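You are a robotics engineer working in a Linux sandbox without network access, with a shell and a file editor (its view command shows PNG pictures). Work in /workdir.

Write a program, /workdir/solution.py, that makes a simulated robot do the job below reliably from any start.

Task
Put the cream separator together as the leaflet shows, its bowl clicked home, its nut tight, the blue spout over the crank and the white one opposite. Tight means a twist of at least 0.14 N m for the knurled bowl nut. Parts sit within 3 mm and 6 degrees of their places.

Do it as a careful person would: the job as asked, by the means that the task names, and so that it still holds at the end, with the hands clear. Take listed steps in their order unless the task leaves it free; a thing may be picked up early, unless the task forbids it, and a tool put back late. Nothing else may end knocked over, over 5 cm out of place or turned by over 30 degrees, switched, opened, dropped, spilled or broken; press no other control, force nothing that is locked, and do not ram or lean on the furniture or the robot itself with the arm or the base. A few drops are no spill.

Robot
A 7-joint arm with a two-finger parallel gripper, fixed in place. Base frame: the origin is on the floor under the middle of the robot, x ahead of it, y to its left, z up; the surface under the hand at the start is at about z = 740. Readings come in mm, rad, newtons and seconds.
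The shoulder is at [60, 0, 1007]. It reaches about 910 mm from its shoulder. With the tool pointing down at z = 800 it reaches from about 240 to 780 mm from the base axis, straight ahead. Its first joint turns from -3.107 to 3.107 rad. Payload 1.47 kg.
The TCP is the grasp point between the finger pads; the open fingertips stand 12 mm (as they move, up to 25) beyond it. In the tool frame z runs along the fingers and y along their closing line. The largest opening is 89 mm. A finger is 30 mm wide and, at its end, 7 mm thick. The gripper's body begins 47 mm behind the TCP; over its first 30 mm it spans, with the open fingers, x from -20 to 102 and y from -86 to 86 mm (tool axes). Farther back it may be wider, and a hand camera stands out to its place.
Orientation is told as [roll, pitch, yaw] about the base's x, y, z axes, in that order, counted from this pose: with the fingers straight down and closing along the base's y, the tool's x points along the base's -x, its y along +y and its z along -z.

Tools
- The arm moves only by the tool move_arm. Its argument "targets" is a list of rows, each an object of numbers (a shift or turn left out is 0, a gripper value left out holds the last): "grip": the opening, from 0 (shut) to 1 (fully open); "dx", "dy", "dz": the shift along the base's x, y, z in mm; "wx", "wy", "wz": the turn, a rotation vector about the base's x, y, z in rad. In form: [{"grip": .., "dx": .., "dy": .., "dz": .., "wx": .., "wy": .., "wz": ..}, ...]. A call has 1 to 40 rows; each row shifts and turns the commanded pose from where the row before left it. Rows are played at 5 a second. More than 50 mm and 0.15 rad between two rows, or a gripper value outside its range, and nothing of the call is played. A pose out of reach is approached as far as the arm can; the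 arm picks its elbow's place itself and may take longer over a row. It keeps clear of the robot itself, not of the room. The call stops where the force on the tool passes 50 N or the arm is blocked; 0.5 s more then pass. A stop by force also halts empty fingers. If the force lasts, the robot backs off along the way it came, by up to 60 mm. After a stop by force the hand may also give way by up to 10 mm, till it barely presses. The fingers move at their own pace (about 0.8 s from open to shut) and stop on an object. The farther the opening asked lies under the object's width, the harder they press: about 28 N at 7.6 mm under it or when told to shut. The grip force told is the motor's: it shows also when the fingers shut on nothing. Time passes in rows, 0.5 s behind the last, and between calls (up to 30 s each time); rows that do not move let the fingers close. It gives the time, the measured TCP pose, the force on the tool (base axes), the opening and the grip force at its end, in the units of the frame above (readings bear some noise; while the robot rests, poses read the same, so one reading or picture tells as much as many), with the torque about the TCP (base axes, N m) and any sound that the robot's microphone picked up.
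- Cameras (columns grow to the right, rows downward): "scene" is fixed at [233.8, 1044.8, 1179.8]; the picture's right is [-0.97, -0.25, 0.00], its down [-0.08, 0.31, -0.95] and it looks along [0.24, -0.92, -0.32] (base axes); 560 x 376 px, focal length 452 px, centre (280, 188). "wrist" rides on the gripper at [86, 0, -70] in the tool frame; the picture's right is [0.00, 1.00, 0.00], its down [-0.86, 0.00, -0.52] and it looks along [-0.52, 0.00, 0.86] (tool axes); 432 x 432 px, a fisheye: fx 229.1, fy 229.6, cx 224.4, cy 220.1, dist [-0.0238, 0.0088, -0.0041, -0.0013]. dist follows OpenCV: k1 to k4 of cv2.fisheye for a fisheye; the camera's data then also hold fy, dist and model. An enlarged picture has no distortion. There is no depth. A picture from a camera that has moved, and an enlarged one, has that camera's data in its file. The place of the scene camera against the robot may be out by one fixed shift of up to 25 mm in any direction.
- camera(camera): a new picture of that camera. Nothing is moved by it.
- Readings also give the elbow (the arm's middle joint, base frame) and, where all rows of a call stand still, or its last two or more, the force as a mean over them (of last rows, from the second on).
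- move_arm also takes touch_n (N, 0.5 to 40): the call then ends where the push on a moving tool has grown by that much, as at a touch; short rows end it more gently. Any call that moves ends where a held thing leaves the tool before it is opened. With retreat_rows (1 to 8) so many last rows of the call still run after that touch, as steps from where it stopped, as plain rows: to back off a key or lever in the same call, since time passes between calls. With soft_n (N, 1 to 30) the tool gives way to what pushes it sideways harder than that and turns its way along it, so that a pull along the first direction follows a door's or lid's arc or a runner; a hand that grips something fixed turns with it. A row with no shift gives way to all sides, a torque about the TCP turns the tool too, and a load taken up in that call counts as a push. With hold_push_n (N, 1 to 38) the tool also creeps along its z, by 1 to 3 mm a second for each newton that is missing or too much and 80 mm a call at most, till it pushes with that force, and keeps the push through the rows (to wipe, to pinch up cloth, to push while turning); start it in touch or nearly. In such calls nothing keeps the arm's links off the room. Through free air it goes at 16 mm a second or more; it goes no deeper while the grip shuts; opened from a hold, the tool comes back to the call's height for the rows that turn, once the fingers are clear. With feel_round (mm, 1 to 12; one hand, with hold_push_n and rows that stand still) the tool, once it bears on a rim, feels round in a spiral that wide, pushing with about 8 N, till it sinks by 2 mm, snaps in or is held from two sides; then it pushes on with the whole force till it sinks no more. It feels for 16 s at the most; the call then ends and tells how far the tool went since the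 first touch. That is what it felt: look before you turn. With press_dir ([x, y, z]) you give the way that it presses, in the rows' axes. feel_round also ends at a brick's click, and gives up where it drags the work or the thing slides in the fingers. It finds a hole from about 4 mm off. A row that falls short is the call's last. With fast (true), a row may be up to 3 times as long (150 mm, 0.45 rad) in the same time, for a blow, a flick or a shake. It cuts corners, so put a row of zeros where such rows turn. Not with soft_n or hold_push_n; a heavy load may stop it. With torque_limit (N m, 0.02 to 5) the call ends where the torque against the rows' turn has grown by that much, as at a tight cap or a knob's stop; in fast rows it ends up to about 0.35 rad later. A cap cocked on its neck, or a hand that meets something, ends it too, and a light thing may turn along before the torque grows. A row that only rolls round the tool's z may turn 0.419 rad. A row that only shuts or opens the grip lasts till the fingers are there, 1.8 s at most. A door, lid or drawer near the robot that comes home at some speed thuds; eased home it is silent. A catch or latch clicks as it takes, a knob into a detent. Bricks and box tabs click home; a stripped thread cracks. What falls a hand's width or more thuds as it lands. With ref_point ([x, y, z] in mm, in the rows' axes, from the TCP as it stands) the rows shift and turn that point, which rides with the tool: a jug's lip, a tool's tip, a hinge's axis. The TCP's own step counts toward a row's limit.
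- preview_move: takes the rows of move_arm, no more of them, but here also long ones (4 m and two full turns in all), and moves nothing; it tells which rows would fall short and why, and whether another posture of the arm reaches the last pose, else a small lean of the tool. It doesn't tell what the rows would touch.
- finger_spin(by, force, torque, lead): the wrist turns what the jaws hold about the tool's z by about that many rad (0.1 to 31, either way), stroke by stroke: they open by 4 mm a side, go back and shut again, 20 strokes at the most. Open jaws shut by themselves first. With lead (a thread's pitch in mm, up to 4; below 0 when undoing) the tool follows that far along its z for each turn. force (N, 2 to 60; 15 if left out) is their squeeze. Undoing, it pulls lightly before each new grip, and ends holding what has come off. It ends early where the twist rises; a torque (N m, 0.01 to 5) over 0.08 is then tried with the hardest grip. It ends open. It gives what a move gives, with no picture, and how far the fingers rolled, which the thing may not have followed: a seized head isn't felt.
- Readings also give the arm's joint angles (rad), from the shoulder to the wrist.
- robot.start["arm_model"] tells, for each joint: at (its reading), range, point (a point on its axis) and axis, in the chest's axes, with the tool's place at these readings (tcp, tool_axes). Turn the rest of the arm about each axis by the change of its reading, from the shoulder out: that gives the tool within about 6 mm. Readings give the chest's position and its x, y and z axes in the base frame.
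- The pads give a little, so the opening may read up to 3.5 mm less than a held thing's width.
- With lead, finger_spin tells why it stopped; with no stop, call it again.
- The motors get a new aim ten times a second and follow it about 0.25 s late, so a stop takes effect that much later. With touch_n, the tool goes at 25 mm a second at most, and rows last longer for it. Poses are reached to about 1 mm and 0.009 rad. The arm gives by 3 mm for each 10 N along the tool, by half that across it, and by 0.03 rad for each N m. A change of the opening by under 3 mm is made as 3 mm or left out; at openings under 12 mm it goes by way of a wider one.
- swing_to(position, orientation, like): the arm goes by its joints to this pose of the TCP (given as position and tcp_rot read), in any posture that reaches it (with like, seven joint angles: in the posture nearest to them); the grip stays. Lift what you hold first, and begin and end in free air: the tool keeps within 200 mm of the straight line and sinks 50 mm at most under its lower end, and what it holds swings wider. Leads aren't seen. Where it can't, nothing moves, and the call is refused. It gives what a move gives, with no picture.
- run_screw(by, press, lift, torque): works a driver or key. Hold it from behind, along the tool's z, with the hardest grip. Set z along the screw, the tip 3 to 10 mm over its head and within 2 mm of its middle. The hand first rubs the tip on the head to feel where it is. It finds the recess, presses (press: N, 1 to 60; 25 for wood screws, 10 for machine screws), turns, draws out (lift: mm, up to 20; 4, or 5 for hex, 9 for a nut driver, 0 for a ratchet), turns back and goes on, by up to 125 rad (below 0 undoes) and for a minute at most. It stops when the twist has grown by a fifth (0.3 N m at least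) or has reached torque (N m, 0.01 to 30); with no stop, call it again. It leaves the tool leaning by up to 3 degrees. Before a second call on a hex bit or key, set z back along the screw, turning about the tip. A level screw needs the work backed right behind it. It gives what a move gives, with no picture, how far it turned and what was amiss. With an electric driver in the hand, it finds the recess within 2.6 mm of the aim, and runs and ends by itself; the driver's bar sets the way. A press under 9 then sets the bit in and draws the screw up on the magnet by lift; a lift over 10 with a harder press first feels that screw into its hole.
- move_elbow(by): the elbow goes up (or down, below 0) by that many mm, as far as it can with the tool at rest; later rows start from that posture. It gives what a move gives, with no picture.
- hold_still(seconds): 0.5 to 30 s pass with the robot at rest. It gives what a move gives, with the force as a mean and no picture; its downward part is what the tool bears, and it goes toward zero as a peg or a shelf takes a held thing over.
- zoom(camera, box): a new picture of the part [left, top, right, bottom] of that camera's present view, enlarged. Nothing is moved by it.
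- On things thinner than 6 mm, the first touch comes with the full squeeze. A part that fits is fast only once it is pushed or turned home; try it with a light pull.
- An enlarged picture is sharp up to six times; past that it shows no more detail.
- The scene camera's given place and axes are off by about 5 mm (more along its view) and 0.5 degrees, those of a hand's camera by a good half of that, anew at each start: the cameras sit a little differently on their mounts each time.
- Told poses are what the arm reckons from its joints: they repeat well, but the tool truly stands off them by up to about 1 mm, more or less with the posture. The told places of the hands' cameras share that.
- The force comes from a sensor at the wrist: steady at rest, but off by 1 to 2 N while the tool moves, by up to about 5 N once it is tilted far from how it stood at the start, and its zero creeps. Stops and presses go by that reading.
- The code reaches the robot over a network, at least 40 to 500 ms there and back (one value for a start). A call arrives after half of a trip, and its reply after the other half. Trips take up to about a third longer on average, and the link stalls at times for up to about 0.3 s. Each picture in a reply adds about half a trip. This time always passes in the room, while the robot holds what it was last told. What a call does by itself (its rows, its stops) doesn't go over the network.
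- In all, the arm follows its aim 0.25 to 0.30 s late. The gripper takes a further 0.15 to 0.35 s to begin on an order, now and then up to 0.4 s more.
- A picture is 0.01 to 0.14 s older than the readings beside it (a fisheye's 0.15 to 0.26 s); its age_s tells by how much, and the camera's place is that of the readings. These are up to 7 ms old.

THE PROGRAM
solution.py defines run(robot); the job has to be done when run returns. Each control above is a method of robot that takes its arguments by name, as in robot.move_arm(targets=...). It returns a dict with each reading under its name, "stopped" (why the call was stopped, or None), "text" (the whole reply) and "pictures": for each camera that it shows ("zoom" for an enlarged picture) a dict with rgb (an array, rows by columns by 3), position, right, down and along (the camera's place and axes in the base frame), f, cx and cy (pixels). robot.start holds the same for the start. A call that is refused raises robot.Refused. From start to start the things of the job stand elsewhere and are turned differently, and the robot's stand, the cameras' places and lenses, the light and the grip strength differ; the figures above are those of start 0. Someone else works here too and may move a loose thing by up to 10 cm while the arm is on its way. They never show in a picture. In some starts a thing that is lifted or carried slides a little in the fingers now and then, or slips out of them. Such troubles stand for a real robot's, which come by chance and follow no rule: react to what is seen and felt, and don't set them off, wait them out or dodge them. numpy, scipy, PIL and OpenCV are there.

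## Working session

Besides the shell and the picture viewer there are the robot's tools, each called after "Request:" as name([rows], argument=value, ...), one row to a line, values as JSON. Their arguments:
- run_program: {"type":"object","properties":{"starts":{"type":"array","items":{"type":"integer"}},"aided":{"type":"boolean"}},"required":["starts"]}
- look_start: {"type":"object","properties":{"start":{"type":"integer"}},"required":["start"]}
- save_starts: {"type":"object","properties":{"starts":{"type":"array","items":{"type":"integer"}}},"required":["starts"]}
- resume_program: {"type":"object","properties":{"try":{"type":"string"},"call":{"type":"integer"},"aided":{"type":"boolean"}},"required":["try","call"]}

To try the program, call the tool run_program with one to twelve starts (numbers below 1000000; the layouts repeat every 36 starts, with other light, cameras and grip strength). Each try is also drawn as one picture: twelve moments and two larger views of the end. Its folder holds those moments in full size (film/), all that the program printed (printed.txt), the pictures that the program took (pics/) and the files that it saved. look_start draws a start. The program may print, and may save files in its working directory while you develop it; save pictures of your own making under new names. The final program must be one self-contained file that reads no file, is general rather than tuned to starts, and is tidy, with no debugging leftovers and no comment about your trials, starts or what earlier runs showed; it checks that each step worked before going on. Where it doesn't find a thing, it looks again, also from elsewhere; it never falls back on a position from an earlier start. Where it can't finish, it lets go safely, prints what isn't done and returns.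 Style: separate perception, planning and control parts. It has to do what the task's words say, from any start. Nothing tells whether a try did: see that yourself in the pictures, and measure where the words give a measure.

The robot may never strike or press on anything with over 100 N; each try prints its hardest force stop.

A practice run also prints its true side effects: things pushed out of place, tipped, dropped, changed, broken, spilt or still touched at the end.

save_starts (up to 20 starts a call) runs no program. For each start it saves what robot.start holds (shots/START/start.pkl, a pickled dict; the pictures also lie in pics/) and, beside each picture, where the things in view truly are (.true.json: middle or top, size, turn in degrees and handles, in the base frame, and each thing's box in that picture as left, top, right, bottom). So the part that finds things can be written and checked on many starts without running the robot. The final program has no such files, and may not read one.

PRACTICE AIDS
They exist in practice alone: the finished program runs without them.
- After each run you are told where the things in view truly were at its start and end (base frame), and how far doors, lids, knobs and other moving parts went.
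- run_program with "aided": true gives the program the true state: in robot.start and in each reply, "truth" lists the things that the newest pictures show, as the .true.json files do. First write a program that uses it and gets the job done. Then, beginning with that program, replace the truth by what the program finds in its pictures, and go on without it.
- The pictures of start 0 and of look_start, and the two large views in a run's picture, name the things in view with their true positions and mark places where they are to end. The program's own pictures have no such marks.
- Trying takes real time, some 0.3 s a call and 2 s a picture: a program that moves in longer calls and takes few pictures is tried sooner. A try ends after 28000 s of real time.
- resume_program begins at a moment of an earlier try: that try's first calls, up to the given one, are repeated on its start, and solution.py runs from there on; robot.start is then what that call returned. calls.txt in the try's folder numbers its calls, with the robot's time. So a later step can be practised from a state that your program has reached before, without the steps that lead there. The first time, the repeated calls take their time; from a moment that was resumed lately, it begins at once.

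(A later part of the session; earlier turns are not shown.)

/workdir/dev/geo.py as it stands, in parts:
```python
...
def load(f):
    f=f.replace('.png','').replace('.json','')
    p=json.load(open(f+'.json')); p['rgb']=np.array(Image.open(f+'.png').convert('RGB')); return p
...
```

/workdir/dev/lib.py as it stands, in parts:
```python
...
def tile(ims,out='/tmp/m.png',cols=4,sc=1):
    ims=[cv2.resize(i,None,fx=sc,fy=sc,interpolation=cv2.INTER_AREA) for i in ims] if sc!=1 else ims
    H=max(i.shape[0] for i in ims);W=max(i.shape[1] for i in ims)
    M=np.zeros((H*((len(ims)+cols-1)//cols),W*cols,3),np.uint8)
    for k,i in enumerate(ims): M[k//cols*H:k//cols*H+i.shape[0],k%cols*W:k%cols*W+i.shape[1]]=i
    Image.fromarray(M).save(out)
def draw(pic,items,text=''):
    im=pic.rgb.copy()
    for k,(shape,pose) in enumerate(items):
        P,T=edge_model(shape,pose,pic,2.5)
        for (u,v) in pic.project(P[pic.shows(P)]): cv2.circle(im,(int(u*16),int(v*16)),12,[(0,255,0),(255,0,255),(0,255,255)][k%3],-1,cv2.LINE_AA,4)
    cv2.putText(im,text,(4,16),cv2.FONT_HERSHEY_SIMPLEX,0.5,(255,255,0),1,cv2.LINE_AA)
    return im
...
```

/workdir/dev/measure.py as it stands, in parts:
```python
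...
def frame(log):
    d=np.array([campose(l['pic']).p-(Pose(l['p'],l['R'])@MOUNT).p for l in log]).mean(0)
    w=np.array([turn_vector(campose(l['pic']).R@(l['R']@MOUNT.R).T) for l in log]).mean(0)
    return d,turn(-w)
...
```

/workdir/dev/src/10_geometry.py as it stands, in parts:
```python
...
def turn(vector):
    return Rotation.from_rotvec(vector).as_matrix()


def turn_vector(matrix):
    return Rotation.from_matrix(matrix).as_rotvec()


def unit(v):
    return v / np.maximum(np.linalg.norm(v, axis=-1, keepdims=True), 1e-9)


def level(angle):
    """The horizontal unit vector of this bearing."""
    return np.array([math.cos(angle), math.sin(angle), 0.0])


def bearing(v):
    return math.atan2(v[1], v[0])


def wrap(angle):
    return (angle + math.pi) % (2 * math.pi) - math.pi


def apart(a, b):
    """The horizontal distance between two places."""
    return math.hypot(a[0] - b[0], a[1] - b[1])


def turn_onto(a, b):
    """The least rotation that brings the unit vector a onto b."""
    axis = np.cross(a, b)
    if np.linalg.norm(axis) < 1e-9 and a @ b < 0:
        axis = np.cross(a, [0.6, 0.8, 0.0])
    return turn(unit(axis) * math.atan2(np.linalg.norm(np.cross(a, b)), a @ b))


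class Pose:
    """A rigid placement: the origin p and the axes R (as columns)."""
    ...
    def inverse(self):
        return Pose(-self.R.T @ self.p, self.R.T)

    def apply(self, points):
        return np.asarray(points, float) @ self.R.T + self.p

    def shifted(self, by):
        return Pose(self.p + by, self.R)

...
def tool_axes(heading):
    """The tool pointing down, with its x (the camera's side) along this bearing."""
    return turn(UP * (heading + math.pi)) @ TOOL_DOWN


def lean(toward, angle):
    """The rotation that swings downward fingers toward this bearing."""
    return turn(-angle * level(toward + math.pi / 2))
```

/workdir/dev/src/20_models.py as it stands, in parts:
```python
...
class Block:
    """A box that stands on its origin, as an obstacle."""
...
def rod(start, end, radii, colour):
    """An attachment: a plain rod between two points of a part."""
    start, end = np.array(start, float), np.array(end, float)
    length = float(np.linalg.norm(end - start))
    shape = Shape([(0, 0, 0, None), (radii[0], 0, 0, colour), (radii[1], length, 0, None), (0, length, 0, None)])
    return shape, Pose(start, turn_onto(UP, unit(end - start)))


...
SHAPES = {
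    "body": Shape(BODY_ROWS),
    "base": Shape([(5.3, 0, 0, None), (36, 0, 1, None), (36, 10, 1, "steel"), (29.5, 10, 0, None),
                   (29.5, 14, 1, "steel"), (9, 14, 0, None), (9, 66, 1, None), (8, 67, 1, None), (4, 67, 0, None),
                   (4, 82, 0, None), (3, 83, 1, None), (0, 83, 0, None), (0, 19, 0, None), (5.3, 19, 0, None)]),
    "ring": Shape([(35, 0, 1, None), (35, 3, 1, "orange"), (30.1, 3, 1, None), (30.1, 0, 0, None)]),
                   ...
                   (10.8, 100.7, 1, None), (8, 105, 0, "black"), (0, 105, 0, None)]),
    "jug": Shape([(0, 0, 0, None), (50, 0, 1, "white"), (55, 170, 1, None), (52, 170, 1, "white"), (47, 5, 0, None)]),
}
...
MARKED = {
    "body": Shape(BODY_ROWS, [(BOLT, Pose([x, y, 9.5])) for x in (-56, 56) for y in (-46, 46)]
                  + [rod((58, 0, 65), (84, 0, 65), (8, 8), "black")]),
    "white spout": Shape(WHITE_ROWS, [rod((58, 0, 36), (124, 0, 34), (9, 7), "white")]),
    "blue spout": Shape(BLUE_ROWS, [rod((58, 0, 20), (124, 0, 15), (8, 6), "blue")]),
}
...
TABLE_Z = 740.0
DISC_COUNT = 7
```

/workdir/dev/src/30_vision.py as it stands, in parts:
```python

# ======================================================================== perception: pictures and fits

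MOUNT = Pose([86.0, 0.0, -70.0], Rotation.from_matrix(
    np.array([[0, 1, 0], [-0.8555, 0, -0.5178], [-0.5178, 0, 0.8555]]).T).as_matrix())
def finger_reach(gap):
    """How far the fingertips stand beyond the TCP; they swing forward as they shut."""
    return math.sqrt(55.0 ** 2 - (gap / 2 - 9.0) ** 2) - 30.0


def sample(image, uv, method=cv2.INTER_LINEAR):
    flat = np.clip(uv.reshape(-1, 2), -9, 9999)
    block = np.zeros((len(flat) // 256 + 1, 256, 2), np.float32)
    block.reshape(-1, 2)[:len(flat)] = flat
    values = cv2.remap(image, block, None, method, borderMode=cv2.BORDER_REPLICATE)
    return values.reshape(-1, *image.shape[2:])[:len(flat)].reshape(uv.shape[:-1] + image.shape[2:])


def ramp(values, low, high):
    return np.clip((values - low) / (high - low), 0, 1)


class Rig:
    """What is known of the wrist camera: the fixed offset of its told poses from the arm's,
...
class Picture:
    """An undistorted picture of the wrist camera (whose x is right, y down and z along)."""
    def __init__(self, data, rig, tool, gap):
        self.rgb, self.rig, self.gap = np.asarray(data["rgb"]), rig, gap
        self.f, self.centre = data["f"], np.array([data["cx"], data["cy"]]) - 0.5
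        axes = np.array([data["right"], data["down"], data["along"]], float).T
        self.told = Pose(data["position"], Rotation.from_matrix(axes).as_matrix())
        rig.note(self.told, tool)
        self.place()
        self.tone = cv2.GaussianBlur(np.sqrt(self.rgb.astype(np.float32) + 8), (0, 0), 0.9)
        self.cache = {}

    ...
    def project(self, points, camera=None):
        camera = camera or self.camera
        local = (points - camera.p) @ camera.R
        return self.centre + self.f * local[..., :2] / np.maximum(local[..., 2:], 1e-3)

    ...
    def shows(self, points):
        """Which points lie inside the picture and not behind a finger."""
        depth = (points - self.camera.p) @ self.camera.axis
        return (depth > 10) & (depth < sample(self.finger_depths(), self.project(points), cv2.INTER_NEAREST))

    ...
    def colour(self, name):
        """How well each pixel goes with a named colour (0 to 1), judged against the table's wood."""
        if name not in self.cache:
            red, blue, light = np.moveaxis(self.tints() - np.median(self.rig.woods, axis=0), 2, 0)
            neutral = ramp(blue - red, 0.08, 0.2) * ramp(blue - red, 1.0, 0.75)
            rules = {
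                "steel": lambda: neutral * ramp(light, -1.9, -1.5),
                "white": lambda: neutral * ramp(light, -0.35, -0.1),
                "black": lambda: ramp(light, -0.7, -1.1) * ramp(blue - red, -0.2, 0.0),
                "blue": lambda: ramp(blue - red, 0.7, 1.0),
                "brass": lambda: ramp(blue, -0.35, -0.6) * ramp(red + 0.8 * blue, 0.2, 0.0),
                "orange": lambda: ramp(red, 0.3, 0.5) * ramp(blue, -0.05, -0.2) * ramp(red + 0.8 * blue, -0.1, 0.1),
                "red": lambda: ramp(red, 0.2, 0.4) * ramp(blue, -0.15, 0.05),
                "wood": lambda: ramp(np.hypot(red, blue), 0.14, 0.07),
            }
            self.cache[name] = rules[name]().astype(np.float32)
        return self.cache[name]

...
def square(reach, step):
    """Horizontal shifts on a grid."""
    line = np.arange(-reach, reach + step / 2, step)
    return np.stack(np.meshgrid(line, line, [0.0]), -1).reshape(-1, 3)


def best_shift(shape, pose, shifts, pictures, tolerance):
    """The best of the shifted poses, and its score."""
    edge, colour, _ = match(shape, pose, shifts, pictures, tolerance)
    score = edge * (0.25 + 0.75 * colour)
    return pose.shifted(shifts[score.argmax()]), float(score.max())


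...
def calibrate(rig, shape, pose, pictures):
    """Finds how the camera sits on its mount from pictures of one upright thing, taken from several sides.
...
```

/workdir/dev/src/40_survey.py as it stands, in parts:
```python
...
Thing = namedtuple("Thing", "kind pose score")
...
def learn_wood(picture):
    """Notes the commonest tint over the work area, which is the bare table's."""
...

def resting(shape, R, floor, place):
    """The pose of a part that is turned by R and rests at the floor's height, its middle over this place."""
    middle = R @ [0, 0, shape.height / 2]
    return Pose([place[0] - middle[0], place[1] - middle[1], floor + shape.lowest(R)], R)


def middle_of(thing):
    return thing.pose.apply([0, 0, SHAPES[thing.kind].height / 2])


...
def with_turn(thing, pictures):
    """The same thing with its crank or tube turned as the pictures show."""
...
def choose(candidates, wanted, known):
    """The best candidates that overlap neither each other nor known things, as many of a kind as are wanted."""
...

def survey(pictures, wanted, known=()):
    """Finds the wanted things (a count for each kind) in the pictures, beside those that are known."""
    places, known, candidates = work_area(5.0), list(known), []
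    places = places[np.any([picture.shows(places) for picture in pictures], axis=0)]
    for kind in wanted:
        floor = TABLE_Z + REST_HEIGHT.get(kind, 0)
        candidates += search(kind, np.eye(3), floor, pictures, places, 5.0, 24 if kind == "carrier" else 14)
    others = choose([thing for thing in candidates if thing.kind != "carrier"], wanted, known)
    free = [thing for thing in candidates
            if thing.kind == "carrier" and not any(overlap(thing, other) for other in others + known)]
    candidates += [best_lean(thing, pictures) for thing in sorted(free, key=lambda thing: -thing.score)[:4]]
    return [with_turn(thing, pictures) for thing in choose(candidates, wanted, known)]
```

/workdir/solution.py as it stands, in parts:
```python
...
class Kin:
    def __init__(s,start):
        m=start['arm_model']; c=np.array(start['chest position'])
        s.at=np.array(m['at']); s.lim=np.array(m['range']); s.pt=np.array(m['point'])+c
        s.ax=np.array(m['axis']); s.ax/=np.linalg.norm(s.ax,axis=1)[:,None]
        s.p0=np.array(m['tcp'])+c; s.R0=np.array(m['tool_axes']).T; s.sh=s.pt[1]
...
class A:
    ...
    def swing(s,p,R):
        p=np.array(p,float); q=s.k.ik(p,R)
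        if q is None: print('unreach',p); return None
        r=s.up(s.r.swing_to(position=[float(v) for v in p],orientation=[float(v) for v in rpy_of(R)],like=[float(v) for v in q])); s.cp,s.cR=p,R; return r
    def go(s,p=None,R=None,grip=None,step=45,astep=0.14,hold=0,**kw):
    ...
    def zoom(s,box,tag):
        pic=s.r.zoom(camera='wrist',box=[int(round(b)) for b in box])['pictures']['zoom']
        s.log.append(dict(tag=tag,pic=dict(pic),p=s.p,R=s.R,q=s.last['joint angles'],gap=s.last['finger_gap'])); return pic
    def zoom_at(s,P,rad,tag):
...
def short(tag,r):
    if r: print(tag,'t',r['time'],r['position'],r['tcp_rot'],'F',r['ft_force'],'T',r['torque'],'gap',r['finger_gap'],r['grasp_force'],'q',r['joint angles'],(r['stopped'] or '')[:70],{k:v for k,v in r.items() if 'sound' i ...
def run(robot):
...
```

View /tmp/m.png

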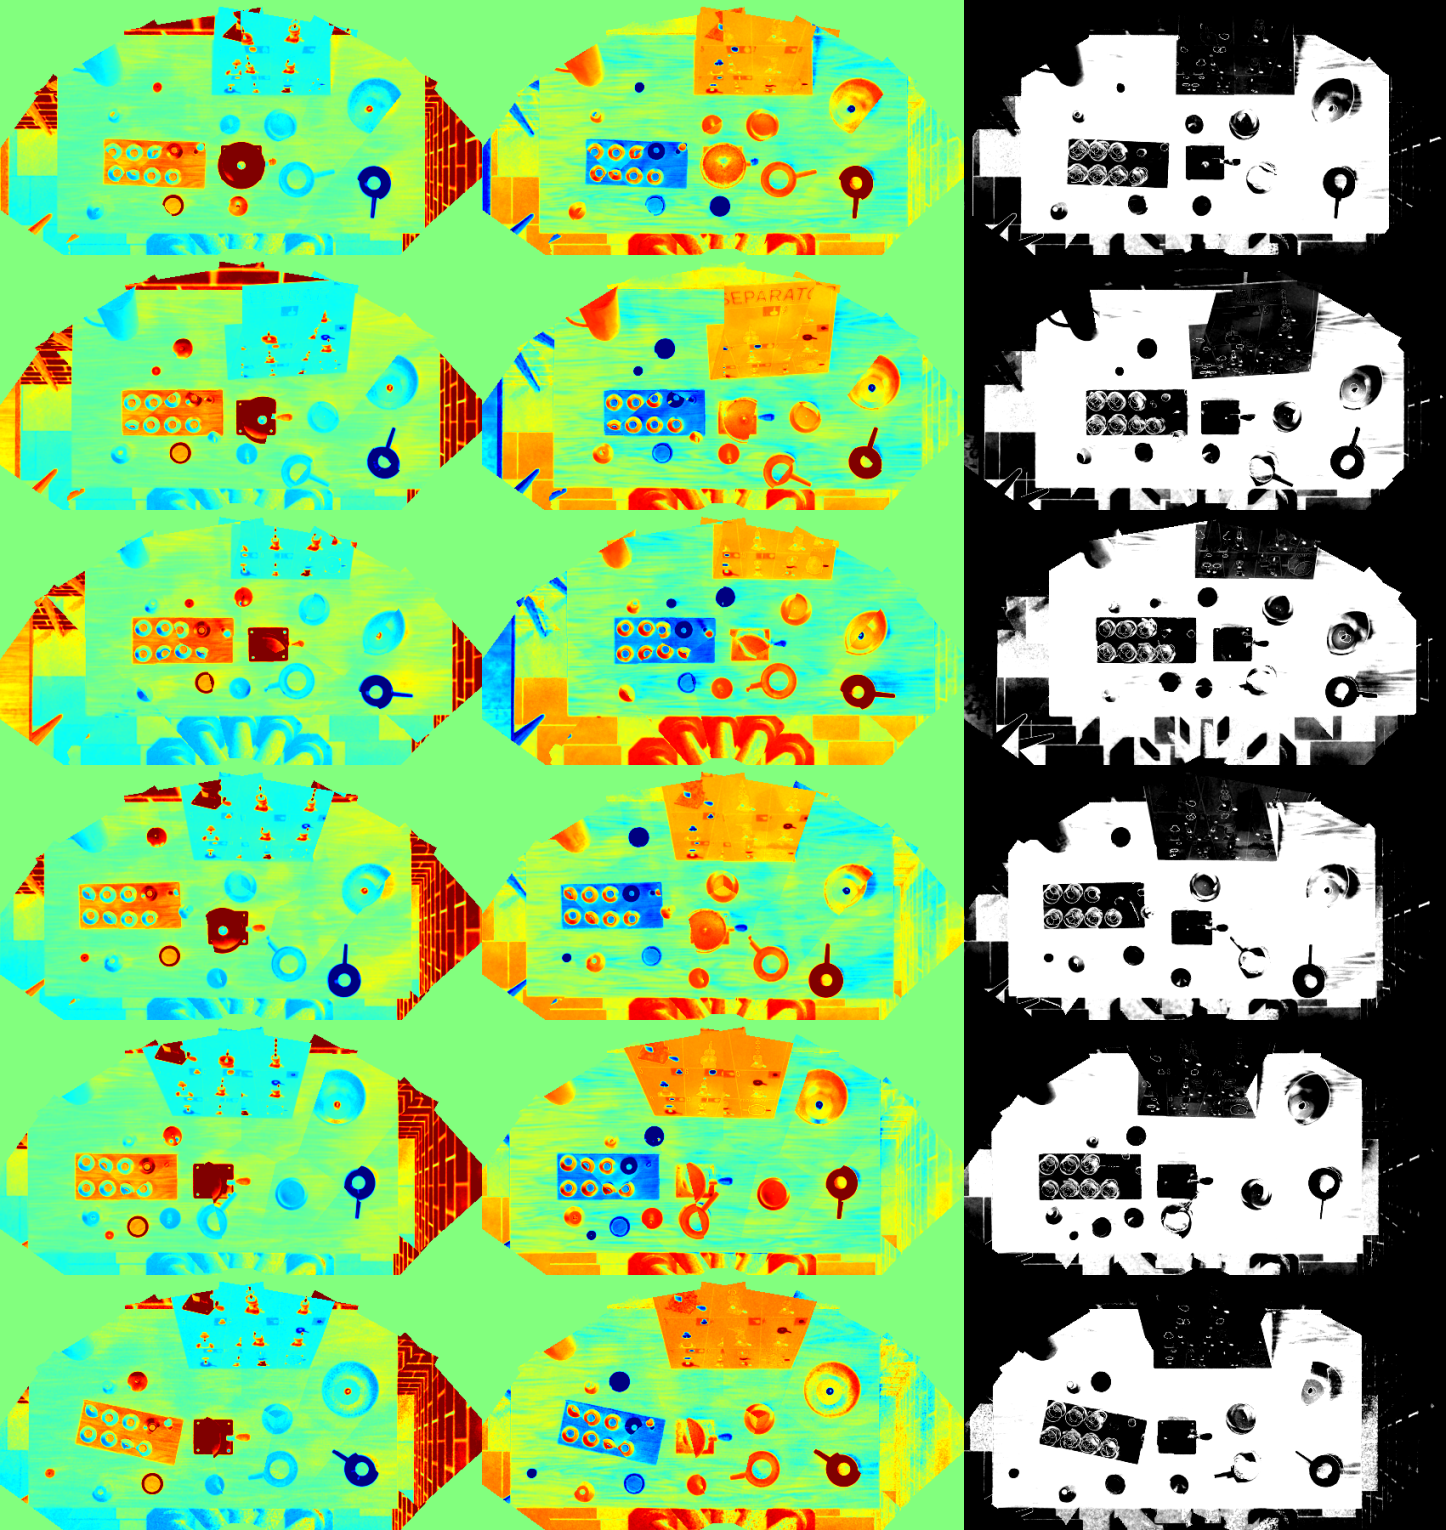

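```bash
cd /workdir; python3 - <<'E'
s=open('dev/src/30_vision.py').read()
s=s.replace('''"wood": lambda: ramp(np.hypot(red, blue), 0.14, 0.07),''','''"wood": lambda: ramp(blue - red, 0.2, 0.1) * ramp(np.abs(red + 0.8 * blue), 0.2, 0.1),''')
open('dev/src/30_vision.py','w').write(s)
s=open('dev/src/20_models.py').read()
i=s.index('    "jug": Shape'); j=s.index('\n',i)+1
s=s[:i]+s[j:]
s=s.replace('''+ [rod((58, 0, 65), (84, 0, 65), (8, 8), "black")]),''','''+ [rod((58, 0, 65), (84, 0, 65), (8, 8), "black")]),''')
open('dev/src/20_models.py','w').write(s)
s=open('dev/src/40_survey.py').read()
s=s.replace('''def resting(shape, R, floor, place):''','''class Ground:
    """A map of the table's top: where bare wood shows, and how far each place is from what stands
    round the parts (the walls, the leaflet, a jug). As an obstacle, all that counts as high."""

    STEP = 4.0
    CORNER = np.array([0.0, -1000.0])

    def __init__(self, pictures):
        x, y = np.meshgrid(*(self.CORNER[k] + self.STEP * np.arange(n) for k, n in enumerate((290, 500))))
        self.places = np.dstack([x, y, np.full(x.shape, TABLE_Z)])
        wood = np.max([picture.shows(self.places) * sample(picture.colour("wood"), picture.project(self.places))
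                       for picture in pictures], axis=0)
        self.bare = cv2.medianBlur(np.uint8(wood > 0.5), 5)
        self.room = None

    def at(self, field, points):
        return sample(field, (points[..., :2] - self.CORNER) / self.STEP)

    def wood_round(self, thing):
        """The share of bare wood on a circle round a thing."""
        circle = (SHAPES[thing.kind].radius + 16) * np.array([level(a) for a in np.arange(24) * math.pi / 12])
        return float(self.at(np.float32(self.bare), middle_of(thing) + circle).mean())

    def fence_off(self, things):
        """Takes as taboo whatever is neither bare wood, nor one of the things, nor the robot's own side."""
        free = (self.bare > 0) | ((self.places[..., 0] < 400) & (np.abs(self.places[..., 1]) < 520))
        for thing in things:
            reach = SHAPES[thing.kind].radius + (40 if thing.kind == "body" else 15)
            free |= np.linalg.norm((self.places - middle_of(thing))[..., :2], axis=2) < reach
        taboo = cv2.morphologyEx(np.uint8(~free), cv2.MORPH_OPEN, cv2.getStructuringElement(cv2.MORPH_ELLIPSE, (9, 9)))
        self.room = self.STEP * (cv2.distanceTransform(1 - taboo, cv2.DIST_L2, 5)
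                                 - 0.3 * cv2.distanceTransform(taboo, cv2.DIST_L2, 5))

    def distance(self, points):
        return self.at(self.room, points)


def rack_under(things):
    """The board that the discs and the plug wait on, as an obstacle."""
    pegs = np.float32([thing.pose.p[:2] for thing in things if thing.kind in ("disc", "top disc", "plug")])
    (x, y), (length, width), degrees = cv2.minAreaRect(pegs)
    return Block(length + 82, width + 82, 12), Pose([x, y, TABLE_Z], turn(UP * math.radians(degrees)))


def resting(shape, R, floor, place):''')
s=s.replace('''def survey(pictures, wanted, known=()):''','''def survey(pictures, ground, wanted, known=()):''')
s=s.replace('''    others = choose(''','''    candidates = [thing._replace(score=thing.score * min(1, 0.3 + 2 * ground.wood_round(thing)))
                  for thing in candidates]
    others = choose(''')
open('dev/src/40_survey.py','w').write(s)
E
cat > dev/src/50_planning.py <<'E'


# ======================================================================== planning

class ArmModel:
    """The arm's joints, to tell what it reaches and in which posture (with the elbow up)."""

    MOVED = [0, 1, 3, 4, 5, 6]

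    def __init__(self, start):
        model, chest = start["arm_model"], np.array(start["chest position"])
        self.zero, self.limits = np.array(model["at"]), np.array(model["range"])
        self.points, self.axes = np.array(model["point"]) + chest, unit(np.array(model["axis"]))
        self.tool = Pose(np.array(model["tcp"]) + chest, np.array(model["tool_axes"]).T)
        self.shoulder = self.points[1]

    def outward(self, place):
        """The bearing of a place from the shoulder."""
        return bearing(place - self.shoulder)

    def forward(self, joints):
        """The tool's pose at these joint angles, and each joint's point and axis."""
        moved, points, axes = Pose([0, 0, 0]), [], []
        for point, axis, rotation in zip(self.points, self.axes, turn(self.axes * (joints - self.zero)[:, None])):
            points.append(moved.apply(point))
            axes.append(moved.R @ axis)
            moved = moved @ Pose(point - rotation @ point, rotation)
        return moved @ self.tool, np.array(points), np.array(axes)

    def solve(self, pose):
        """The joint angles that give this pose with room to spare, or None."""
        outward = self.outward(pose.p)
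        joints = np.array([outward, 0.3, 0, 1.6, 0, 1.3, wrap(outward - bearing(pose.R[:, 0]))])
        for _ in range(30):
            tool, points, axes = self.forward(joints)
            error = np.r_[pose.p - tool.p, 300 * turn_vector(pose.R @ tool.R.T)]
            if np.linalg.norm(error) < 0.5:
                inside = np.all(joints > self.limits[:, 0] + 0.1) and np.all(joints < self.limits[:, 1] - 0.1)
                return joints if inside and joints[3] > 0.6 else None
            jacobian = np.c_[np.cross(axes, tool.p - points), 300 * axes].T[:, self.MOVED]
            step = np.linalg.solve(jacobian.T @ jacobian + 100 * np.eye(6), jacobian.T @ error)
            joints[self.MOVED] += step * min(1, 0.5 / np.abs(step).max())
        return None

    def reaches(self, *poses):
        return all(self.solve(pose) is not None for pose in poses)


def lattice(xs, ys, zs):
    return np.stack(np.meshgrid(xs, ys, zs), -1).reshape(-1, 3).astype(float)


def hand_points(gap):
    """Points over the hand at this opening, in the tool's frame."""
    tip, half = finger_reach(gap), gap / 2
    finger = np.vstack([lattice([-15, -5, 5, 15], [0, 7], [0, -14, -28, -41]), lattice([-7, 7], [14], [-12, -26, -41]),
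                        lattice([-14, 0, 14], [20], [-48]), lattice([-7, 7], [32], [-58]),
                        lattice([-7, 7], [46], [-68, -85])]) + [0, half, tip]
    return np.vstack([finger, finger * [1, -1, 1],
                      lattice(np.linspace(-25, 25, 5), np.linspace(-52, 52, 9), [-46]),
                      lattice([-32, 0, 32], [-52, -26, 0, 26, 52], [-75, -110, -155]),
                      lattice([-60, -45], [-18, 0, 18], [-75, -118]),
                      lattice([75, 92, 108], [-16, 0, 16], [-62, -100]), lattice([55], [0], [-105]),
                      lattice([-45, 0, 45], [-45, 0, 45], [-200, -280])])


def clearance(points, obstacles):
    return min(float(solid.distance(pose.inverse().apply(points)).min()) for solid, pose in obstacles)


# How each part is taken: the height of the fingertips over its foot, its width there, how much wider the
# fingers come down, and for a part that is pinched by its wall that wall's radius and slope.
Grip = namedtuple("Grip", "tips width spare wall slope", defaults=(0.0, 0.0))
GRIPS = {
    "base": Grip(24, 18, 22),
    "ring": Grip(0, 70, 14),
    "carrier": Grip(18, 25, 16),
    "disc": Grip(-3, 54, 12),
    "top disc": Grip(13.5, 31, 14),
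    "hood": Grip(12, 68, 16),
    "nut": Grip(3.5, 31, 14),
    "white spout": Grip(38, 6, 7, 53),
    "blue spout": Grip(20, 6, 7, 53),
    "chamber": Grip(28, 6, 9, 40.5),
    "float": Grip(10.5, 13, 16),
    "tank": Grip(58, 5, 12, 73, 0.14),
    "plug": Grip(84, 21.6, 18),
}
HOVER = 55.0


def grasp_pose(thing, heading, tip, side):
    """The tool's pose that takes a thing with the camera toward the heading, the fingers tipped that way
    by an angle, and (for a wall) the thing's middle to that side of them."""
    grip, upright = GRIPS[thing.kind], turn_onto(UP, thing.pose.axis)
    out = level(heading + side * math.pi / 2)
    R = lean(bearing(-out), grip.slope) @ lean(heading, tip) @ tool_axes(heading)
    end = grip.wall * out + UP * (grip.tips + 15 * math.sin(abs(tip))) + 6 * math.sin(tip) * level(heading)
    return Pose(thing.pose.p, upright) @ Pose(end - R[:, 2] * finger_reach(grip.width), R)


def hover_pose(thing, grasp):
    """Where the tool waits over a grasp, with the thing in full view."""
    return grasp.shifted(thing.pose.axis * (SHAPES[thing.kind].height - GRIPS[thing.kind].tips + HOVER))


def plan_grasp(model, thing, obstacles, usable):
    """The (heading, tip, side) that takes a thing with most room for the hand and least tipping,
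    among those that the arm reaches and that usable (given the part's pose in the tool's frame) accepts."""
    grip, outward = GRIPS[thing.kind], model.outward(thing.pose.p)
    hand = hand_points(grip.width + grip.spare)
    marks = [(shape, thing.pose @ at) for shape, at in MARKED.get(thing.kind, SHAPES[thing.kind]).attachments]
    near = [(solid, pose) for solid, pose in obstacles if solid.distance(pose.inverse().apply([thing.pose.p]))[0] < 260]
    options = []
    for heading in outward + np.linspace(-2.75, 2.75, 23):
        for tip in (0, 0.15, 0.3, 0.45, 0.6, -0.15, -0.3):
            for side in ((1, -1) if grip.wall else (0,)):
                grasp = grasp_pose(thing, heading, tip, side)
                points = np.vstack([grasp.apply(hand) + thing.pose.axis * rise for rise in (0, 25, 55)])
                room = clearance(points, near + marks) if near + marks else math.inf
                worth = min(room, 8) + 0.25 * min(room, 30) - 12 * abs(tip) - 3 * (tip != 0) - abs(heading - outward)
                if points[:, 2].min() > TABLE_Z + 2:
                    options.append((worth, room, (heading, tip, side)))
    for _, room, choice in sorted(options, reverse=True):
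        grasp = grasp_pose(thing, *choice)
        if model.reaches(grasp, hover_pose(thing, grasp)) and usable(grasp.inverse() @ thing.pose):
            return choice, room
    return None, -math.inf


def plan_route(model, start, goal, load, height, obstacles):
    """Two poses, high enough and drawn in toward the shoulder as far as needed, between which the arm can swing
    with its load (points in the tool's frame) over the given height and clear of the obstacles."""
    def waypoint(pose, radius):
        inward = max(0.0, apart(pose.p, model.shoulder) - radius) * level(model.outward(pose.p))
        return pose.shifted(UP * max(0.0, height - pose.apply(load)[:, 2].min()) - inward)

    best = (-math.inf, None)
    for radius in (620, 540, 460, 380):
        ends = [waypoint(start, radius), waypoint(goal, radius)]
        first, last = (model.solve(end) for end in ends)
        if first is not None and last is not None:
            path = [model.forward(first + share * (last - first))[0] for share in np.linspace(0, 1, 25)]
            room = clearance(np.vstack([pose.apply(load) for pose in path]), obstacles)
            best = max(best, (room, ends), key=lambda entry: entry[0])
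            if room > 20:
                break
    return best[1]


def plan_free_spot(model, ground, radius, obstacles, toward):
    """A place on the bare table, in easy reach, with much room for a part and the hand."""
    places = ground.places[::3, ::3].reshape(-1, 3)
    wood = ground.at(ground.STEP * cv2.distanceTransform(ground.bare, cv2.DIST_L2, 5), places)
    reach = np.linalg.norm((places - model.shoulder)[:, :2], axis=1)
    places = places[(wood > radius + 15) & (reach < 660) & (places[:, 0] > 410) & (np.abs(places[:, 1]) < 520)]
    room = np.min([solid.distance(pose.inverse().apply(places + UP * rise))
                   for solid, pose in obstacles for rise in (10, 90)], axis=0)
    worth = np.minimum(room - radius, 70) - 0.03 * np.linalg.norm(places - toward, axis=1)
    return places[worth.argmax()] if len(places) else None
E
cat > dev/src/60_control.py <<'E'


# ======================================================================== control: the arm and its camera

class Trouble(Exception):
    """A step that cannot be done."""


class Arm:
    """Moves the tool and keeps track of where it is told to be (aim) and where it is (pose)."""

    OPENING = 88.8

    def __init__(self, robot):
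        self.robot, self.model = robot, ArmModel(robot.start)
        self.read(robot.start)
        self.aim = self.pose

    def read(self, reply):
        self.pose = Pose(reply["position"], Rotation.from_euler("xyz", reply["tcp_rot"]).as_matrix() @ TOOL_DOWN)
        self.gap, self.force = reply["finger_gap"], np.array(reply["ft_force"], float)
        self.reply, self.settled = reply, False
        return reply

    def swing(self, goal):
        """Goes to a pose by the joints, through free air."""
        joints = self.model.solve(goal)
        if joints is None:
            raise Trouble("a pose is out of reach")
        angles = Rotation.from_matrix(goal.R @ TOOL_DOWN).as_euler("xyz")
        self.read(self.robot.swing_to(position=goal.p.tolist(), orientation=angles.tolist(), like=joints.tolist()))
        self.aim = goal
        if np.linalg.norm(self.pose.p - goal.p) > 8:
            self.aim = self.pose
            raise Trouble("the arm was stopped on its way")

    def move(self, goal, step=40.0, gap=None, rest=0, **options):
        """Goes straight to a pose, in rows of this length; tells whether it got there without a stop."""
        shift, rotation = goal.p - self.aim.p, turn_vector(goal.R @ self.aim.R.T)
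        count = int(np.clip(math.ceil(max(np.linalg.norm(shift) / step, np.linalg.norm(rotation) / 0.12)), 1, 40 - rest))
        row = dict(zip(("dx", "dy", "dz", "wx", "wy", "wz"), (np.r_[shift, rotation] / count).tolist()))
        if gap is not None:
            row["grip"] = float(np.clip(gap / self.OPENING, 0, 1))
        reply = self.read(self.robot.move_arm(targets=[row] * count + [{"dz": 0.0}] * rest, **options))
        if not reply["stopped"]:
            self.aim = goal
        elif "row's line" in reply["stopped"]:
            share = np.clip((self.pose.p - self.aim.p) @ shift / max(shift @ shift, 1e-9), 0, 1)
            self.aim = Pose(self.aim.p + share * shift, turn(share * rotation) @ self.aim.R)
        else:
            self.aim = self.pose
        return not reply["stopped"]

    def shift(self, by, **options):
        return self.move(self.aim.shifted(by), **options)

    def settle_at(self, goal):
        """Brings the tool exactly to a pose near by, making up for what the arm falls short."""
        self.move(goal)
        for _ in range(3):
            error = goal.p - self.pose.p
            if np.linalg.norm(error[:2]) < 0.4:
                break
            self.shift(error)

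    def set_gap(self, gap):
        self.move(self.aim, gap=gap, rest=1)


class Eye:
    """Takes enlarged pictures with the wrist camera."""

    def __init__(self, robot, arm):
        self.robot, self.arm, self.rig = robot, arm, Rig()
        self.lens = robot.start["pictures"]["wrist"]
        self.size = np.array(np.shape(self.lens["rgb"])[1::-1])

    def zoom(self, middle, half):
        if not self.arm.settled:
            time.sleep(0.3)
            self.arm.settled = True
        middle = np.clip(middle, half, self.size - half)
        box = [int(round(v)) for v in (*(middle - half), *(middle + half))]
        data = self.robot.zoom(camera="wrist", box=box)["pictures"]["zoom"]
        return Picture(data, self.rig, self.arm.pose, self.arm.gap)

    def look_ahead(self):
        """A wide picture of what lies before the fingers."""
        return self.zoom(np.array([self.lens["cx"], self.lens["cy"] - 25]), 110)

    def look_at(self, point, radius):
        """A picture that shows this far round a point."""
        lens, local = self.lens, (self.arm.pose @ MOUNT).inverse().apply(point)
        angle = math.atan2(math.hypot(*local[:2]), local[2])
        bent = angle * (1 + sum(k * angle ** (2 * n + 2) for n, k in enumerate(lens["dist"])))
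        middle = [lens["cx"], lens["cy"]] + bent * unit(local[:2]) * [lens["f"], lens["fy"]]
        return self.zoom(middle, float(np.clip(lens["f"] * math.atan(radius / np.linalg.norm(local)), 36, 125)))
E
cat > dev/src/70_job.py <<'E'


# ======================================================================== the job

ORDER = (["base", "ring", "carrier"] + ["disc"] * DISC_COUNT
         + ["top disc", "hood", "nut", "white spout", "blue spout", "chamber", "float", "tank", "plug"])

# Views over the table, as (bearing from the shoulder, distance, height, outward lean).
OVERVIEW = ([(a, 430, 1070, 0.3) for a in (0.95, 0.48, 0, -0.45, -0.9)]
            + [(-0.78, 590, 1060, 0.62)] + [(a, 630, 1060, 0.54) for a in (-0.5, -0.17, 0.17, 0.55, 0.95)])


class Job:
    def __init__(self, robot):
        self.arm = Arm(robot)
        self.model, self.eye = self.arm.model, Eye(robot, self.arm)
        self.ground = self.machine = self.rack = None
        self.loose, self.mounted = [], []

    def view_pose(self, angle, distance, height, tip):
        place = self.model.shoulder * [1, 1, 0] + distance * level(angle) + height * UP
        return Pose(place, lean(angle, tip) @ tool_axes(angle))

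    def get_ready(self):
        """Looks over the table, finds the machine, calibrates the camera on it, then finds the parts."""
        pictures = []
        for view in OVERVIEW:
            self.arm.swing(self.view_pose(*view))
            pictures.append(self.eye.look_ahead())
            learn_wood(pictures[-1])
        found = survey(pictures, Ground(pictures), Counter(["body"]))
        if not found:
            raise Trouble("the separator's body is not to be seen")
        body, close = found[0], []
        for k, angle in enumerate(np.linspace(-2.6, 2.6, 6)):
            top = body.pose.apply([0, 0, 130])
            self.arm.swing(Pose(top + UP * (120, 70)[k % 2], tool_axes(self.model.outward(top) + angle)))
            close.append(self.eye.look_at(top, 70))
        pose, share = calibrate(self.eye.rig, SHAPES["body"], body.pose, close)
        for picture in pictures + close:
            picture.place()
        body = with_turn(body._replace(pose=pose), pictures)
        self.machine = Pose(pose.p, body.pose.R)
        self.ground = Ground(pictures)
        self.loose = survey(pictures, self.ground, Counter(ORDER), [body])
        self.ground.fence_off(self.loose + [body])
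        self.rack = rack_under(self.loose)
        print("calibrated", share, self.machine.p, self.eye.rig.seat.p, turn_vector(self.eye.rig.seat.R))
E
cat > dev/wrap.py <<'E'


# ---------------------------------------------------------------- dev wrapper
import pickle, base64, zlib, traceback
np.set_printoptions(precision=2, suppress=True, linewidth=200)
LOG = []
TAG = ['']
class Traced:
    def __init__(s, robot, n0=0):
        s._r = robot; s.start = robot.start; s.Refused = robot.Refused; s.n = n0
    def __getattr__(s, name):
        f = getattr(s._r, name)
        def call(**kw):
            s.n += 1
            r = f(**kw)
            if name in ('zoom', 'camera'):
                return r
            if 'position' in r:
                o = {k: (np.round(v, 2).tolist() if not isinstance(v, bool) else v) for k, v in kw.items() if k not in ('targets', 'like', 'position', 'orientation')}
                if 'targets' in kw:
                    d = np.sum([[t.get(k, 0) for k in ('dx', 'dy', 'dz')] for t in kw['targets']], 0); o['d'] = np.round(d, 1).tolist()
                    if 'grip' in kw['targets'][0]: o['g'] = round(kw['targets'][0]['grip'] * 88.8, 1)
                extra = [l for l in r['text'].split('\n') if not any(l.startswith(k) for k in ('time', 'position', 'tcp_rot', 'ft_force', 'torque:', 'finger_gap', 'grasp_force', 'joint', 'elbow', 'chest'))]
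                print(' #%d' % s.n, name[:5], o, 't%.0f' % r['time'], r['position'], 'F', r['ft_force'], 'T', r['torque'], 'gap', r['finger_gap'], r['grasp_force'], ' | '.join(extra).replace("the force on the tool changed by as much as was asked; the commanded pose now lies on the row's line, as far along as the tool got", 'TOUCH')[:400])
            return r
        return call
_zoom = Eye.zoom
def _logged(self, middle, half):
    p = _zoom(self, middle, half)
    LOG.append(dict(n=self.robot.n, tag=TAG[0], jpg=cv2.imencode('.png', p.rgb)[1], f=p.f, centre=p.centre, told=(p.told.p, p.told.R), tool=(self.arm.pose.p, self.arm.pose.R), gap=p.gap))
    print(' #%d picture %d' % (self.robot.n, len(LOG) - 1))
    return p
Eye.zoom = _logged
def freeze(o):
    if isinstance(o, Pose): return ('Pose', o.p, o.R)
    if isinstance(o, Thing): return ('Thing', [freeze(v) for v in o])
    if isinstance(o, (Block, Ground, Rig)): return ('Obj', type(o).__name__, {k: freeze(v) for k, v in o.__dict__.items() if k != 'places'})
    if isinstance(o, list): return ('list', [freeze(v) for v in o])
    if isinstance(o, tuple): return ('tuple', [freeze(v) for v in o])
    return ('raw', o)
def thaw(t):
    if t[0] == 'Pose': return Pose(t[1], t[2])
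    if t[0] == 'Thing': return Thing(*[thaw(v) for v in t[1]])
    if t[0] == 'Obj':
        o = object.__new__(globals()[t[1]]); o.__dict__.update({k: thaw(v) for k, v in t[2].items()})
        if t[1] == 'Ground':
            x, y = np.meshgrid(*(o.CORNER[k] + o.STEP * np.arange(n) for k, n in enumerate((290, 500)))); o.places = np.dstack([x, y, np.full(x.shape, TABLE_Z)])
        return o
    if t[0] == 'list': return [thaw(v) for v in t[1]]
    if t[0] == 'tuple': return tuple(thaw(v) for v in t[1])
    return t[1]
STATES = {}
def checkpoint(job, name):
    job.arm.read(job.arm.robot.hold_still(seconds=0.5))
    st = {k: freeze(v) for k, v in job.__dict__.items() if k not in ('arm', 'eye', 'model')}
    STATES[name] = zlib.compress(pickle.dumps(dict(job=st, rig=freeze(job.eye.rig), aim=freeze(job.arm.aim), n=job.arm.robot.n, start0=START0)))
    print('== checkpoint', name, 'call', job.arm.robot.n)
def make_job(robot):
    global START0
    if RESUME is None:
        w = robot.start['pictures']['wrist']
        START0 = {'arm_model': robot.start['arm_model'], 'chest position': robot.start['chest position'], 'pictures': {'wrist': {**{k: w[k] for k in ('f', 'fy', 'cx', 'cy', 'dist')}, 'rgb': np.zeros((432, 432, 3), np.uint8)}}}
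        return Job(Traced(robot))
    st = pickle.loads(zlib.decompress(base64.b64decode(RESUME))); START0 = st['start0']
    t = Traced(robot, st['n']); t.start = {**robot.start, **START0}
    job = Job(t)
    job.__dict__.update({k: thaw(v) for k, v in st['job'].items()}); job.eye.rig = thaw(st['rig']); job.arm.aim = thaw(st['aim'])
    return job
def run(robot):
    job = make_job(robot)
    try:
        experiment(job)
    except Exception:
        print(traceback.format_exc())
    pickle.dump(dict(log=LOG, states=STATES, rig=freeze(job.eye.rig)), open('log.pkl', 'wb'))
E
cat > dev/build.py <<'E'
"""build.py final | build.py dev exp.py [run checkpoint]"""
import sys,glob,pickle,base64,zlib
src=''.join(open(f).read() for f in sorted(glob.glob('/workdir/dev/src/*.py')))
if sys.argv[1]=='dev':
    res=None
    if len(sys.argv)>3:
        z=pickle.load(open(f'/workdir/runs/{sys.argv[3]}/log.pkl','rb'))['states'][sys.argv[4]]
        res=base64.b64encode(z).decode(); print('resume at call',pickle.loads(zlib.decompress(z))['n'])
    src+=open('/workdir/dev/wrap.py').read()+f'\nRESUME={res!r}\n'+open(sys.argv[2]).read()
compile(src,'solution.py','exec')
open('/workdir/solution.py','w').write(src)
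E
cat > dev/exp1.py <<'E'
def experiment(job):
    job.get_ready()
    for t in job.loose: print(t.kind,t.pose.p,'%.2f'%t.score,'tilt %.0f'%math.degrees(t.pose.tilt),'yaw %.0f'%math.degrees(bearing(t.pose.R[:,0])))
    checkpoint(job,'ready')
E
python3 dev/build.py dev dev/exp1.py
```

```text
(no output)
```

Request:
run_program(starts=[0])

```text
start 0: the program ran to its end; ended at 70 s after 35 calls; force stops 0; side effects: none; picture: runs/010_start0/film.png
truly, at the start (base frame, mm): bowl ring middle [382.0, 241.0, 753.0], turned -85.0 degrees; disc carrier middle [695.0, 445.0, 762.0], turned 166.0 degrees; separator disc middle [489.0, 449.0, 771.0], turned -92.0 degrees; separator disc middle [487.0, 379.0, 771.0], turned -92.0 degrees; separator disc middle [484.0, 309.0, 771.0], turned -92.0 degrees; separator disc middle [481.0, 239.0, 771.0], turned -92.0 degrees; separator disc middle [573.0, 446.0, 771.0], turned -92.0 degrees; separator disc middle [570.0, 376.0, 771.0], turned -92.0 degrees; separator disc middle [568.0, 306.0, 771.0], turned -92.0 degrees; top disc middle [565.0, 236.0, 777.0], turned -92.0 degrees; bowl hood middle [363.0, 513.0, 768.0], turned -34.0 degrees; skim milk spout middle [480.0, -233.0, 764.0], turned 102.0 degrees; cream spout middle [425.0, -469.0, 756.0], turned 175.0 degrees; float chamber middle [663.0, -139.0, 763.0], turned -8.0 degrees; milk float middle [378.0, 12.0, 750.0], turned 79.0 degrees; milk tank middle [714.0, -445.0, 784.0], turned 153.0 degrees
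truly, at the end (base frame, mm): bowl ring middle [382.0, 241.0, 753.0], turned -85.0 degrees; disc carrier middle [695.0, 445.0, 762.0], turned 166.0 degrees; separator disc middle [489.0, 449.0, 771.0], turned -92.0 degrees; separator disc middle [487.0, 379.0, 771.0], turned -92.0 degrees; separator disc middle [484.0, 309.0, 771.0], turned -92.0 degrees; separator disc middle [481.0, 239.0, 771.0], turned -92.0 degrees; separator disc middle [573.0, 446.0, 771.0], turned -92.0 degrees; separator disc middle [570.0, 376.0, 771.0], turned -92.0 degrees; separator disc middle [568.0, 306.0, 771.0], turned -92.0 degrees; top disc middle [565.0, 236.0, 777.0], turned -92.0 degrees; bowl hood middle [363.0, 513.0, 768.0], turned -34.0 degrees; skim milk spout middle [480.0, -233.0, 764.0], turned 102.0 degrees; cream spout middle [425.0, -469.0, 756.0], turned 175.0 degrees; float chamber middle [663.0, -139.0, 763.0], turned -8.0 degrees; milk float middle [378.0, 12.0, 750.0], turned 79.0 degrees; milk tank middle [714.0, -445.0, 784.0], turned 153.0 degrees
swing {} t15 [327.4, -336.7, 1070.1] F [0.1, -0.6, -0.1] T [0.04, 0.03, 0.01] gap 88.8 0.0 
 #10 picture 4
 #11 swing {} t19 [479.2, -415.0, 1059.5] F [0.3, 0.1, -0.1] T [-0.04, 0.03, -0.03] gap 88.8 0.0 
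 #12 picture 5
 #13 swing {} t21 [612.5, -300.9, 1060.3] F [0.1, 0.3, 0.2] T [-0.05, 0.01, -0.04] gap 88.8 0.0 
 #14 picture 6
 #15 swing {} t24 [681.0, -105.3, 1059.6] F [0.2, 0.5, 0.3] T [-0.06, 0.06, -0.04] gap 88.8 0.0 
 #16 picture 7
 #17 swing {} t26 [680.3, 107.5, 1059.9] F [-0.1, 0.6, -0.5] T [-0.08, -0.04, -0.04] gap 88.8 0.1 
 #18 picture 8
 #19 swing {} t29 [596.3, 329.5, 1059.9] F [-0.3, 0.1, 0.5] T [-0.04, -0.01, -0.02] gap 88.8 0.0 
 #20 picture 9
 #21 swing {} t31 [424.3, 513.1, 1060.1] F [-0.5, 0.3, 0.7] T [-0.08, -0.01, -0.04] gap 88.8 0.2 
 #22 picture 10
 #23 swing {} t39 [528.5, 1.5, 980.8] F [0.3, 0.0, -0.2] T [0.0, 0.04, -0.01] gap 88.8 0.1 
 #24 picture 11
 #25 swing {} t42 [528.3, 1.3, 930.3] F [0.2, 0.0, 0.2] T [0.0, 0.03, 0.0] gap 88.8 0.0 
 #26 picture 12
 #27 swing {} t45 [528.4, 0.8, 980.8] F [-0.1, -0.1, 0.1] T [0.02, -0.01, -0.01] gap 88.8 0.1 
 #28 picture 13
 #29 swing {} t48 [528.9, 1.5, 930.3] F [0.3, 0.2, 0.4] T [-0.03, 0.0, -0.01] gap 88.8 0.0 
 #30 picture 14
 #31 swing {} t52 [528.8, 1.4, 981.1] F [0.3, -0.3, 0.2] T [0.05, 0.02, 0.0] gap 88.8 0.0 
 #32 picture 15
 #33 swing {} t55 [528.5, 0.9, 929.8] F [0.1, 0.0, 0.0] T [-0.01, 0.0, -0.01] gap 88.8 0.0 
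 #34 picture 16
calibrated 0.5536748565557337 [530.14   0.79 730.52] [ 0.38 -8.28 -4.01] [-0.01 -0.   -0.  ]
ring [384. 243. 752.] 0.54 tilt 0 yaw 0
white spout [ 476.27 -200.51  739.47] 0.53 tilt 0 yaw -79
blue spout [ 461.6  -474.02  741.18] 0.52 tilt 0 yaw 176
tank [ 718. -447.  740.] 0.49 tilt 0 yaw 0
nut [795. 301. 740.] 0.46 tilt 0 yaw 0
top disc [567. 238. 765.] 0.43 tilt 0 yaw 0
float [380.  12. 740.] 0.43 tilt 0 yaw 0
disc [576. 449. 765.] 0.41 tilt 0 yaw 0
chamber [ 668. -139.  740.] 0.41 tilt 0 yaw 0
disc [492. 453. 765.] 0.39 tilt 0 yaw 0
disc [489. 383. 765.] 0.39 tilt 0 yaw 0
disc [573. 379. 765.] 0.37 tilt 0 yaw 0
disc [486. 313. 765.] 0.37 tilt 0 yaw 0
hood [364. 517. 740.] 0.37 tilt 0 yaw 0
disc [484. 242. 765.] 0.37 tilt 0 yaw 0
base [666.  40. 740.] 0.37 tilt 0 yaw 0
disc [571. 309. 765.] 0.35 tilt 0 yaw 0
carrier [698. 448. 740.] 0.29 tilt 0 yaw 0
plug [566. 168. 752.] 0.25 tilt 0 yaw 0
 #35 hold_ {'seconds': 0.5} t70 [528.5, 0.9, 930.1] F [0.2, 0.2, 0.0] T [-0.04, 0.01, 0.01] gap 88.8 0.1 mean force: [0.07, 0.18, 0.03]
== checkpoint ready call 35
```

```bash
cd /workdir; python3 - <<'E'
s=open('dev/wrap.py').read()
s=s.replace("LOG = []\n","LOG = []\nTRACE = []\n_print = print\ndef print(*a):\n    TRACE.append(' '.join(str(v) for v in a))\n")
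s=s.replace("    pickle.dump(dict(log=LOG","    open('trace.txt', 'w').write('\\n'.join(TRACE) + '\\n')\n    _print('\\n'.join(l[:200] for l in TRACE if l.startswith('!') or 'Traceback' in l))\n    pickle.dump(dict(log=LOG")
open('dev/wrap.py','w').write(s)
s=open('dev/lib.py').read()
s+='''
def loadrun(run,prior=None):
    D=pickle.load(open(glob.glob(f'/workdir/runs/{run}*/log.pkl')[0],'rb')); rig=Rig(); pics=[]
    for l in D['log']:
        R=l['told'][1]
        d=dict(rgb=cv2.imdecode(l['jpg'],1),f=l['f'],cx=l['centre'][0]+.5,cy=l['centre'][1]+.5,position=l['told'][0],right=R[:,0],down=R[:,1],along=R[:,2])
        p=Picture(d,rig,Pose(*l['tool']),l['gap']); p.tag=l['tag']; p.n=l['n']; p.items=l.get('items',[]); pics.append(p)
    r=D['rig'][2]; rig.seat=Pose(*r['seat'][1:]); rig.woods=[v[1] for v in r['woods'][1]]; rig.offsets=[v[1] for v in r['offsets'][1]]
    for p in pics: p.place()
    return rig,pics
'''
open('dev/lib.py','w').write(s)
E
cat > /tmp/t.py <<'E'
exec(open('dev/lib.py').read())
rig,pics=loadrun('010'); rig.seat=Pose([0,0,0])
for p in pics: p.place()
close=pics[11:17]; sh=SHAPES['body']; ims=[]
pose=Pose([528.5,1,740])
for p in close:
    a,sc=best_shift(sh,pose,square(12,1.0),[p],0.7); b,s2=fit(sh,a,[p],[5,5,5,0,0,0]); print(a.p,sc,b.p,s2)
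    ims.append(draw(p,[(sh,b)]))
tile(ims,'/tmp/m.png',3)
E
python3 /tmp/t.py
```

```text
[531.5   2.  740. ] 0.5219289587453133 [531.6    1.77 740.78] 0.9219196501688837
[530.5   3.  740. ] 0.4995622595866722 [530.44   2.65 740.55] 0.9491757524837634
[528.5   2.  740. ] 0.5025636840386705 [528.54   1.89 740.5 ] 0.9453069752908677
[528.5   0.  740. ] 0.3392994199516295 [528.47   0.07 740.84] 0.9198882713720182
[529.5  -2.  740. ] 0.4703751284527655 [529.81  -1.19 740.73] 0.9037740563031531
[531.5  -1.  740. ] 0.3537964863809431 [531.41  -0.32 740.68] 0.9168036632918731
```

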